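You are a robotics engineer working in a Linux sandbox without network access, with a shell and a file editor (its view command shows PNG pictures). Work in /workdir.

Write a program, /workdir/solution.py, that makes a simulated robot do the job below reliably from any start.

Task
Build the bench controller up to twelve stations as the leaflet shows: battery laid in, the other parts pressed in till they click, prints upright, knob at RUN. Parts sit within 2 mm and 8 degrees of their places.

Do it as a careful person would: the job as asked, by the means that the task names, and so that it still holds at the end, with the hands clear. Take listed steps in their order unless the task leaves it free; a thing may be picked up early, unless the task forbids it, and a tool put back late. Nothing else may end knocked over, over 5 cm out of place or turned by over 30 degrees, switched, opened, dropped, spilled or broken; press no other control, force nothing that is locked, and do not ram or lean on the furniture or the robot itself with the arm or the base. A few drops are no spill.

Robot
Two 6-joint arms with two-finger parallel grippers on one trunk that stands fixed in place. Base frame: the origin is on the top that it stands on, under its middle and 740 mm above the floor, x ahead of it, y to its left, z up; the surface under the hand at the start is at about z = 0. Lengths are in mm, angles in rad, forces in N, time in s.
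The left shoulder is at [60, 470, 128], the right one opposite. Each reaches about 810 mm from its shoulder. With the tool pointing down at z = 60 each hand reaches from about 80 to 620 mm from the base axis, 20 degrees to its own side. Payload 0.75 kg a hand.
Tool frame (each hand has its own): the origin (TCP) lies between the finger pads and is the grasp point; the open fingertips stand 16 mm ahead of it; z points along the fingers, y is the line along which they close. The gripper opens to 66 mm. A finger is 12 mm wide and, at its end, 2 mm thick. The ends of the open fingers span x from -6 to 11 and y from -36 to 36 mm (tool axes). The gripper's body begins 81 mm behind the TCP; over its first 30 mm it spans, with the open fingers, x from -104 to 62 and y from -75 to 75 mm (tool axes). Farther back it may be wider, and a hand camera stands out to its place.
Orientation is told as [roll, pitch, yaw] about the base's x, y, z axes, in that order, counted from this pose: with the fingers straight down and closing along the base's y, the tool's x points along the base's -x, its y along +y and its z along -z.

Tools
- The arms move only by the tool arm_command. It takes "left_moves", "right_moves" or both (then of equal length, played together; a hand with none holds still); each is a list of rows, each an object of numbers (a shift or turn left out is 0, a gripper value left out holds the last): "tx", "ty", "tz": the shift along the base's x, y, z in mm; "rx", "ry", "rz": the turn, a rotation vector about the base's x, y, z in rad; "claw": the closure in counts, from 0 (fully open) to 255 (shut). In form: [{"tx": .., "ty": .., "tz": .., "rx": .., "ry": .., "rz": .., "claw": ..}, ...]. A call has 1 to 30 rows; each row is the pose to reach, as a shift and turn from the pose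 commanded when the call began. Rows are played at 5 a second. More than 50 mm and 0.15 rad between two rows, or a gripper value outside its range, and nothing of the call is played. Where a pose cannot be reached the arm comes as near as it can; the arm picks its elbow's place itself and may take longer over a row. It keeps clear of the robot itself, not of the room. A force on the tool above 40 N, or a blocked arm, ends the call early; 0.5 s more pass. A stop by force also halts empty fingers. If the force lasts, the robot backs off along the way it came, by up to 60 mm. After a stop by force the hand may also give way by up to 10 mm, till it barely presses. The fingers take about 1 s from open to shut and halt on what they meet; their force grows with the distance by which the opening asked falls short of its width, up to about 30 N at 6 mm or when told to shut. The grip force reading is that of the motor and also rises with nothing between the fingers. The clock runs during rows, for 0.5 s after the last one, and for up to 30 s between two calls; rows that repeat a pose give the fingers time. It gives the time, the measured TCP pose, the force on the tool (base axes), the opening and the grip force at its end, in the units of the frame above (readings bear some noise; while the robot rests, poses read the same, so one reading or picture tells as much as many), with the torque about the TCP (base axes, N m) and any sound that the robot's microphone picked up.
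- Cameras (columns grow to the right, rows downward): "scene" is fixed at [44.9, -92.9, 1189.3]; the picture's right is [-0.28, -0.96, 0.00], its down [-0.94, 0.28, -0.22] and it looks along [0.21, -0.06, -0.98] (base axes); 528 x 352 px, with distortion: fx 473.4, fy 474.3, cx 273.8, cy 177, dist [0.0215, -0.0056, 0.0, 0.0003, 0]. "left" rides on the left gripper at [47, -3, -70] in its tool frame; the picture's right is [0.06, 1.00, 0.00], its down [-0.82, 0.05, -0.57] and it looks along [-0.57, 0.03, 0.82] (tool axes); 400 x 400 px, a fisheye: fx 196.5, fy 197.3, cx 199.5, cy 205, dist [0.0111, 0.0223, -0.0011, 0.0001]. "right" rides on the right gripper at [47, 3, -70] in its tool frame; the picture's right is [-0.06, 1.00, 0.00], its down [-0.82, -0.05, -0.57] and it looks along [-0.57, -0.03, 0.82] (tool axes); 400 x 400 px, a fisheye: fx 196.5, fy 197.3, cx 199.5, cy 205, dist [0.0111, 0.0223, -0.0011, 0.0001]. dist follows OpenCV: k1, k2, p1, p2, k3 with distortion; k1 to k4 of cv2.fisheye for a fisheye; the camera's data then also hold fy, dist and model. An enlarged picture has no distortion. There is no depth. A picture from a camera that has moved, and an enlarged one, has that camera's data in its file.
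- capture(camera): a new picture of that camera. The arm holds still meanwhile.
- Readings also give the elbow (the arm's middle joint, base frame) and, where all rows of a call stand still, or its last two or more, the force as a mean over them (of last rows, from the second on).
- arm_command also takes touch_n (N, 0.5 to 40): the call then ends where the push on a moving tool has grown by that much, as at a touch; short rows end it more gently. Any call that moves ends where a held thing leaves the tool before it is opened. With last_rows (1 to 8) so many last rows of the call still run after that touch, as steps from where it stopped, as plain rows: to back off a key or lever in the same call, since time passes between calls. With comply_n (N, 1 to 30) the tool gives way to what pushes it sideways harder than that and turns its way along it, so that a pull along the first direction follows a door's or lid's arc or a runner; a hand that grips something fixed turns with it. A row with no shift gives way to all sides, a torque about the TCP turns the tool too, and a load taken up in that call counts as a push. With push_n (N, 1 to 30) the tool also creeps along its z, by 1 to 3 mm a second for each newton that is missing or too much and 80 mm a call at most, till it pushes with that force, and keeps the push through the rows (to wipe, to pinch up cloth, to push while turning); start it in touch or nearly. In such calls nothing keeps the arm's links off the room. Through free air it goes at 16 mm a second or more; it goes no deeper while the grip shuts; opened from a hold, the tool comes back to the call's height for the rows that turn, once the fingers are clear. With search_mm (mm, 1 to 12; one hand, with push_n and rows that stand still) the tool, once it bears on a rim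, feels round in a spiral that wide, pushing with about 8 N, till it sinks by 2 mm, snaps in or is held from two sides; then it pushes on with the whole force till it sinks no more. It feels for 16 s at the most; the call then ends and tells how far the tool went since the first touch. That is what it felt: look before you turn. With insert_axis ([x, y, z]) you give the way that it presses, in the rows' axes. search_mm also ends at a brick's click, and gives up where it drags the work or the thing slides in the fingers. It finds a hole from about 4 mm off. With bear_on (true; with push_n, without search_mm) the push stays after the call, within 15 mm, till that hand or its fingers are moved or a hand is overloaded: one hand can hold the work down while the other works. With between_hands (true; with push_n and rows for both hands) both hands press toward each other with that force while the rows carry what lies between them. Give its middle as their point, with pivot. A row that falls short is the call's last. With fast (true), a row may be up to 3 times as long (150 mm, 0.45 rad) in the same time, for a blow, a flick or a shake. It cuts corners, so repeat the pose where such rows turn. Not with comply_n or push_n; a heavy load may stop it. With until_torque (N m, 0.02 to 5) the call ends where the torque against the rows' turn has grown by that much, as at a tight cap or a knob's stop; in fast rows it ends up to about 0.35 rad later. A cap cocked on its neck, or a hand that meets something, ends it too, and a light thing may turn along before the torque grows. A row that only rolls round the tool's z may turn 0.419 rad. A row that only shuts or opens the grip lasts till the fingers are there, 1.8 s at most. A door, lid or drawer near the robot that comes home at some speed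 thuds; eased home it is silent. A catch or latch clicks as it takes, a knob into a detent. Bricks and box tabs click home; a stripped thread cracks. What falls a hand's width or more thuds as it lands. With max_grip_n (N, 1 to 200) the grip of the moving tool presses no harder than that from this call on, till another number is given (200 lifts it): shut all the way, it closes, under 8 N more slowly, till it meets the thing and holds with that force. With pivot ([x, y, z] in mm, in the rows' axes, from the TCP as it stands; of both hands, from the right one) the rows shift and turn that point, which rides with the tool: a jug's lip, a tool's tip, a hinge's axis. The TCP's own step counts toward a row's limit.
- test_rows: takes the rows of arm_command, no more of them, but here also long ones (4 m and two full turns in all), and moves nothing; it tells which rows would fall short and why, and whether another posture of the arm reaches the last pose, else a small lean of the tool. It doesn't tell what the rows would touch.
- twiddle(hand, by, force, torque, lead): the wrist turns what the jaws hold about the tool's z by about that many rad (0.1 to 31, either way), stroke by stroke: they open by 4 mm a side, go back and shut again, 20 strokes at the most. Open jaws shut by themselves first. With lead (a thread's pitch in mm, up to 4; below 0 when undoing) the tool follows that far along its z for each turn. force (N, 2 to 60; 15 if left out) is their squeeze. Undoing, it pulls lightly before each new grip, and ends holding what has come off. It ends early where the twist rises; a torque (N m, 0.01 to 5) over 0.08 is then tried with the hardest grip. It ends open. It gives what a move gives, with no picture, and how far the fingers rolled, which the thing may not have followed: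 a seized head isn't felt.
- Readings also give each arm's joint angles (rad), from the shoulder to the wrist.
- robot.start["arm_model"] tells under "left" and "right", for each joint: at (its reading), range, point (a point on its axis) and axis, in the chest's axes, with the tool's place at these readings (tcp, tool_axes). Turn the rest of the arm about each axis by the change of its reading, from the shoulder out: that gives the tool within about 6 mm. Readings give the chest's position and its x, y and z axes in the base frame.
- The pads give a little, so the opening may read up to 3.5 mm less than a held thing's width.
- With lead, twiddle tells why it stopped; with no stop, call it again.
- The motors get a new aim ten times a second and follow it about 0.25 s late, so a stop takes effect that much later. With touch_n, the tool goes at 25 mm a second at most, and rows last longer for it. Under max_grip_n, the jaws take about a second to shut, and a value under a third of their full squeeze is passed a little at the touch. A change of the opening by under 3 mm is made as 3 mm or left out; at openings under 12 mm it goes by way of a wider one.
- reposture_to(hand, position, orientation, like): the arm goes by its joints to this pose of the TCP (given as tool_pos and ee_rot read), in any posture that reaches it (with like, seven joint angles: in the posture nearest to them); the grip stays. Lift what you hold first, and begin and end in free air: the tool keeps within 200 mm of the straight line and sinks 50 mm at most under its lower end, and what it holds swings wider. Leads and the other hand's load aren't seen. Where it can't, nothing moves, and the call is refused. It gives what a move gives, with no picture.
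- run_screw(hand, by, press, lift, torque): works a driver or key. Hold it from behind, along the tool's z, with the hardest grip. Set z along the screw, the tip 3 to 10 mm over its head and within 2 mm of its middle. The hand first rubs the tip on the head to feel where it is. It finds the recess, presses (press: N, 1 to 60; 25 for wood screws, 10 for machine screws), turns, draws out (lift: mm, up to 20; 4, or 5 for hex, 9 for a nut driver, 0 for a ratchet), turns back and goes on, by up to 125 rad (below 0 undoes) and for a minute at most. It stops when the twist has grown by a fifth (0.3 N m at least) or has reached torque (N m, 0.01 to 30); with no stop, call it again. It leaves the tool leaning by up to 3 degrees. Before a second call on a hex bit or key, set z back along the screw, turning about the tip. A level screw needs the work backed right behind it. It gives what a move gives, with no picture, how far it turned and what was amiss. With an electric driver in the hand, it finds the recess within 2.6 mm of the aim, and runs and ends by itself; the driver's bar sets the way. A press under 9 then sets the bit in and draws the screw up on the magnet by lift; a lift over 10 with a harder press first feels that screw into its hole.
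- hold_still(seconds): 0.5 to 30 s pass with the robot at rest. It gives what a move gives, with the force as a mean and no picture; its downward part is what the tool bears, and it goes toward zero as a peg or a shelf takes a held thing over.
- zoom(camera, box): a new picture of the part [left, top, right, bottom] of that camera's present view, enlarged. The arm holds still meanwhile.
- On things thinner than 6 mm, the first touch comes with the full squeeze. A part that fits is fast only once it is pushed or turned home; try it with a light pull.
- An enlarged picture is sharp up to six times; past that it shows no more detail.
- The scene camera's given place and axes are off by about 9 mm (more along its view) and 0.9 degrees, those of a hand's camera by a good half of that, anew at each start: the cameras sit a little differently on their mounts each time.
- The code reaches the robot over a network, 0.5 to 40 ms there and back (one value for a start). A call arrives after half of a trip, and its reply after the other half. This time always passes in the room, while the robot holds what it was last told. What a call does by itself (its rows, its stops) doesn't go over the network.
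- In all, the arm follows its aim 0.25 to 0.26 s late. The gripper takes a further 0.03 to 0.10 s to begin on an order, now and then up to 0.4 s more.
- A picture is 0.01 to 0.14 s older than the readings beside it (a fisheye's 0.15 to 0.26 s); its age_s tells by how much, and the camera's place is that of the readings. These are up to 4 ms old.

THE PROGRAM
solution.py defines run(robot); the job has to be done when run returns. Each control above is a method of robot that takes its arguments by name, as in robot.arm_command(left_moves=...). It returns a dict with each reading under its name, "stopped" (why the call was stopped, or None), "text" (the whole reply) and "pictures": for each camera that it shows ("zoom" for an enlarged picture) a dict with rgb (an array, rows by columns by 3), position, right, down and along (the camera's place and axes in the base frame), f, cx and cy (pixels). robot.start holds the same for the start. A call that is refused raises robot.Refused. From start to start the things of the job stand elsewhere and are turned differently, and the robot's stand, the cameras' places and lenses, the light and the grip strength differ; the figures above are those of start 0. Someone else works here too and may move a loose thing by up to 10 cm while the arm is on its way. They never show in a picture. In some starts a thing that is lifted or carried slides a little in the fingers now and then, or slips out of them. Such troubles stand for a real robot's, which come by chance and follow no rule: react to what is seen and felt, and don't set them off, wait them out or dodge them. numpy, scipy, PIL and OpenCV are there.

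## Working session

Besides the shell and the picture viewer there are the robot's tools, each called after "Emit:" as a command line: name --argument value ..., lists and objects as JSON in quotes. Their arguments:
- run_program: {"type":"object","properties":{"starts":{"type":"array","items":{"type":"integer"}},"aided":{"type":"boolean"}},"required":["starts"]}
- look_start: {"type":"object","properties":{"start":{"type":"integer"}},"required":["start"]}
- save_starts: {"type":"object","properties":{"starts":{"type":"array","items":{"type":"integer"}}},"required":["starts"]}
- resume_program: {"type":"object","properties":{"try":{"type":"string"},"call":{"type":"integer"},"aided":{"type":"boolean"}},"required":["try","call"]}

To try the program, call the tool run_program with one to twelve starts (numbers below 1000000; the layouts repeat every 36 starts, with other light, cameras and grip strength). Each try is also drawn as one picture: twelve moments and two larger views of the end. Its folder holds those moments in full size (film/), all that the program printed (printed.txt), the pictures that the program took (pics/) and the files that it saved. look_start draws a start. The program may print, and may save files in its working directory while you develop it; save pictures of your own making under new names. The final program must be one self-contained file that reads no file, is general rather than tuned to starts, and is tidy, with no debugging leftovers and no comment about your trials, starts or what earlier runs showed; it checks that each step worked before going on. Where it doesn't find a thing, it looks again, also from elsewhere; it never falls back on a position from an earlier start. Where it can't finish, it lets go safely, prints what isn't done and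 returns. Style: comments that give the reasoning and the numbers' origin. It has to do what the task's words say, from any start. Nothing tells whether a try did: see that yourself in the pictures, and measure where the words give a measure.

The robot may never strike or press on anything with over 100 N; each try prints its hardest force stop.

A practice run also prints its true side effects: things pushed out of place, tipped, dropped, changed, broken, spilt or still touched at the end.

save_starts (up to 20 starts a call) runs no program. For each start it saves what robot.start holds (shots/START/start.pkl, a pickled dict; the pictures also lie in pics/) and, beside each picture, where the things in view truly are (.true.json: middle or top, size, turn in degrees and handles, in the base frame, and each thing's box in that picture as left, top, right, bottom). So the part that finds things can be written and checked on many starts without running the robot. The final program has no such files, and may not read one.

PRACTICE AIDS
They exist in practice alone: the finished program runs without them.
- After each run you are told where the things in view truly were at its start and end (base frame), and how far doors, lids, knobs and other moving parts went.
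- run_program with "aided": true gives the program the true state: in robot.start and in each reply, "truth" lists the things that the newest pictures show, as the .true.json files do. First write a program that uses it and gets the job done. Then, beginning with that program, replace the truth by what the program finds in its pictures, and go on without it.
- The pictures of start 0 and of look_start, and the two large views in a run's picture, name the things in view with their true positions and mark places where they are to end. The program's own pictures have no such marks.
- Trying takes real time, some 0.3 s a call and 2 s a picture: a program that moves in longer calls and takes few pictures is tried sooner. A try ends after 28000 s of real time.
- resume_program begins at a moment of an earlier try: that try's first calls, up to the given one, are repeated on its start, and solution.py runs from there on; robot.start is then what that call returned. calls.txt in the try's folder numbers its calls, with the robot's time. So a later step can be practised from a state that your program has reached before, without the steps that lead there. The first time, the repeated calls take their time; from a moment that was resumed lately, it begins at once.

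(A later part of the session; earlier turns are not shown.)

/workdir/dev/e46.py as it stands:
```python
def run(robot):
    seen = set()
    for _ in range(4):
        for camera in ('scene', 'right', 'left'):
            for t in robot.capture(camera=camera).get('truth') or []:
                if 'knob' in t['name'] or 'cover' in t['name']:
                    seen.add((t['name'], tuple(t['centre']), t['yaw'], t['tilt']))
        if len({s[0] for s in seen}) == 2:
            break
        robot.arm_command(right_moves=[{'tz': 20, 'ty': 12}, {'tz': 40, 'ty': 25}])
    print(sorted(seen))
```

Emit:
resume_program --try "036_start5150" --call 979 --aided true

```text
start 5150: the program ran to its end; ended at 1354 s after 3 calls; force stops 0; side effects: none; picture: runs/053_start5150/film.png
truly, at the start (base frame, mm): backup battery middle [415.0, 393.0, 9.0], turned 57.0 degrees; two-station module middle [495.0, 516.0, 11.0], turned 99.0 degrees; two-station module middle [70.0, 160.0, 11.0], turned -74.0 degrees; two-station module middle [351.0, 444.0, 11.0], turned 177.0 degrees; two-station module middle [145.0, 107.0, 11.0], turned -22.0 degrees; two-station module middle [254.0, 611.0, 11.0], turned -110.0 degrees; two-station module middle [444.0, 312.0, 11.0], turned -66.0 degrees; green terminal block middle [360.0, -123.0, 10.0], turned -5.0 degrees; green terminal block middle [81.0, 16.0, 10.0], turned -58.0 degrees; green terminal block middle [146.0, -271.0, 10.0], turned 31.0 degrees; green terminal block middle [56.0, -78.0, 10.0], turned 131.0 degrees; green terminal block middle [187.0, -127.0, 10.0], turned 151.0 degrees; green terminal block middle [201.0, -181.0, 10.0], turned -88.0 degrees; blue fuse carrier middle [276.0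, 445.0, 8.0], turned 88.0 degrees; orange sensor link middle [133.0, 335.0, 9.0], turned 67.0 degrees; red blanking cap middle [468.0, 189.0, 9.0], turned 32.0 degrees
truly, at the end (base frame, mm): backup battery middle [372.0, 210.0, 77.0], turned -90.0 degrees; orange sensor link middle [308.0, 210.0, 77.0], turned -90.0 degrees; red blanking cap middle [219.0, 210.0, 77.0], turned 62.0 degrees; red blanking cap middle [261.0, 210.0, 77.0], turned -154.0 degrees; selector knob middle [363.0, 12.0, 88.0], turned -91.0 degrees; wiring cover middle [253.0, 67.0, 91.0], turned -90.0 degrees; leaflet middle [632.0, 151.0, 133.0], turned -87.0 degrees
[('selector knob', (363.0, 12.0, 88.0), -91.0, 0), ('wiring cover', (253.0, 67.0, 91.0), -90.0, 0)]
```

```bash
cd /workdir && cp tmp/final_034.py solution.py && md5sum solution.py runs/036_start1009/solution.py
```

```text
473d86369958e722efde5c53e3f56603  solution.py
473d86369958e722efde5c53e3f56603  runs/036_start1009/solution.py
```

```bash
cd /workdir && cp dev/e46.py solution.py
```

```text
(no output)
```

Emit:
resume_program --try "036_start6007" --call 1280 --aided true

```text
start 6007: the program ran to its end; ended at 1675 s after 3 calls; force stops 0; side effects: none; picture: runs/054_start6007/film.png
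truly, at the start (base frame, mm): backup battery middle [365.0, 146.0, 9.0], turned -108.0 degrees; two-station module middle [246.0, 123.0, 11.0], turned 54.0 degrees; two-station module middle [527.0, 26.0, 11.0], turned -129.0 degrees; two-station module middle [124.0, 230.0, 11.0], turned 25.0 degrees; two-station module middle [536.0, -152.0, 11.0], turned -164.0 degrees; two-station module middle [413.0, 255.0, 11.0], turned 177.0 degrees; two-station module middle [322.0, 264.0, 11.0], turned -83.0 degrees; green terminal block middle [196.0, -428.0, 10.0], turned 73.0 degrees; green terminal block middle [88.0, -173.0, 10.0], turned 168.0 degrees; green terminal block middle [153.0, -243.0, 10.0], turned 89.0 degrees; green terminal block middle [323.0, -407.0, 10.0], turned 93.0 degrees; green terminal block middle [539.0, -306.0, 10.0], turned -107.0 degrees; green terminal block middle [234.0, -404.0, 10.0], turned 71.0 degrees; white terminal block middle [203.0, -252.0, 10.0], turned 77.0 degrees; blue fuse carrier middle [325.0, 332.0, 8.0], turned 25.0 degrees; orange sensor link middle [413.0, 371.0, 9.0], turned -102.0 degrees
truly, at the end (base frame, mm): backup battery middle [421.0, 11.0, 77.0], turned -90.0 degrees; orange sensor link middle [358.0, 10.0, 77.0], turned -90.0 degrees; red blanking cap middle [311.0, 10.0, 77.0], turned -97.0 degrees; red blanking cap middle [269.0, 10.0, 77.0], turned 18.0 degrees; selector knob middle [413.0, -188.0, 88.0], turned -90.0 degrees; wiring cover middle [303.0, -133.0, 91.0], turned -90.0 degrees; leaflet middle [687.0, -162.0, 133.0], turned -87.0 degrees
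[('selector knob', (413.0, -188.0, 88.0), -90.0, 0), ('wiring cover', (303.0, -133.0, 91.0), -90.0, 0)]
```

```bash
cd /workdir && cp tmp/final_034.py solution.py && for d in runs/036_start*; do cmp solution.py $d/solution.py || echo differs $d; done; md5sum solution.py; grep -nE "open\(|truth|pickle|\.save\(|imwrite" solution.py; python -c "import solution; print(callable(solution.run))"
```

```text
473d86369958e722efde5c53e3f56603  solution.py
True
```

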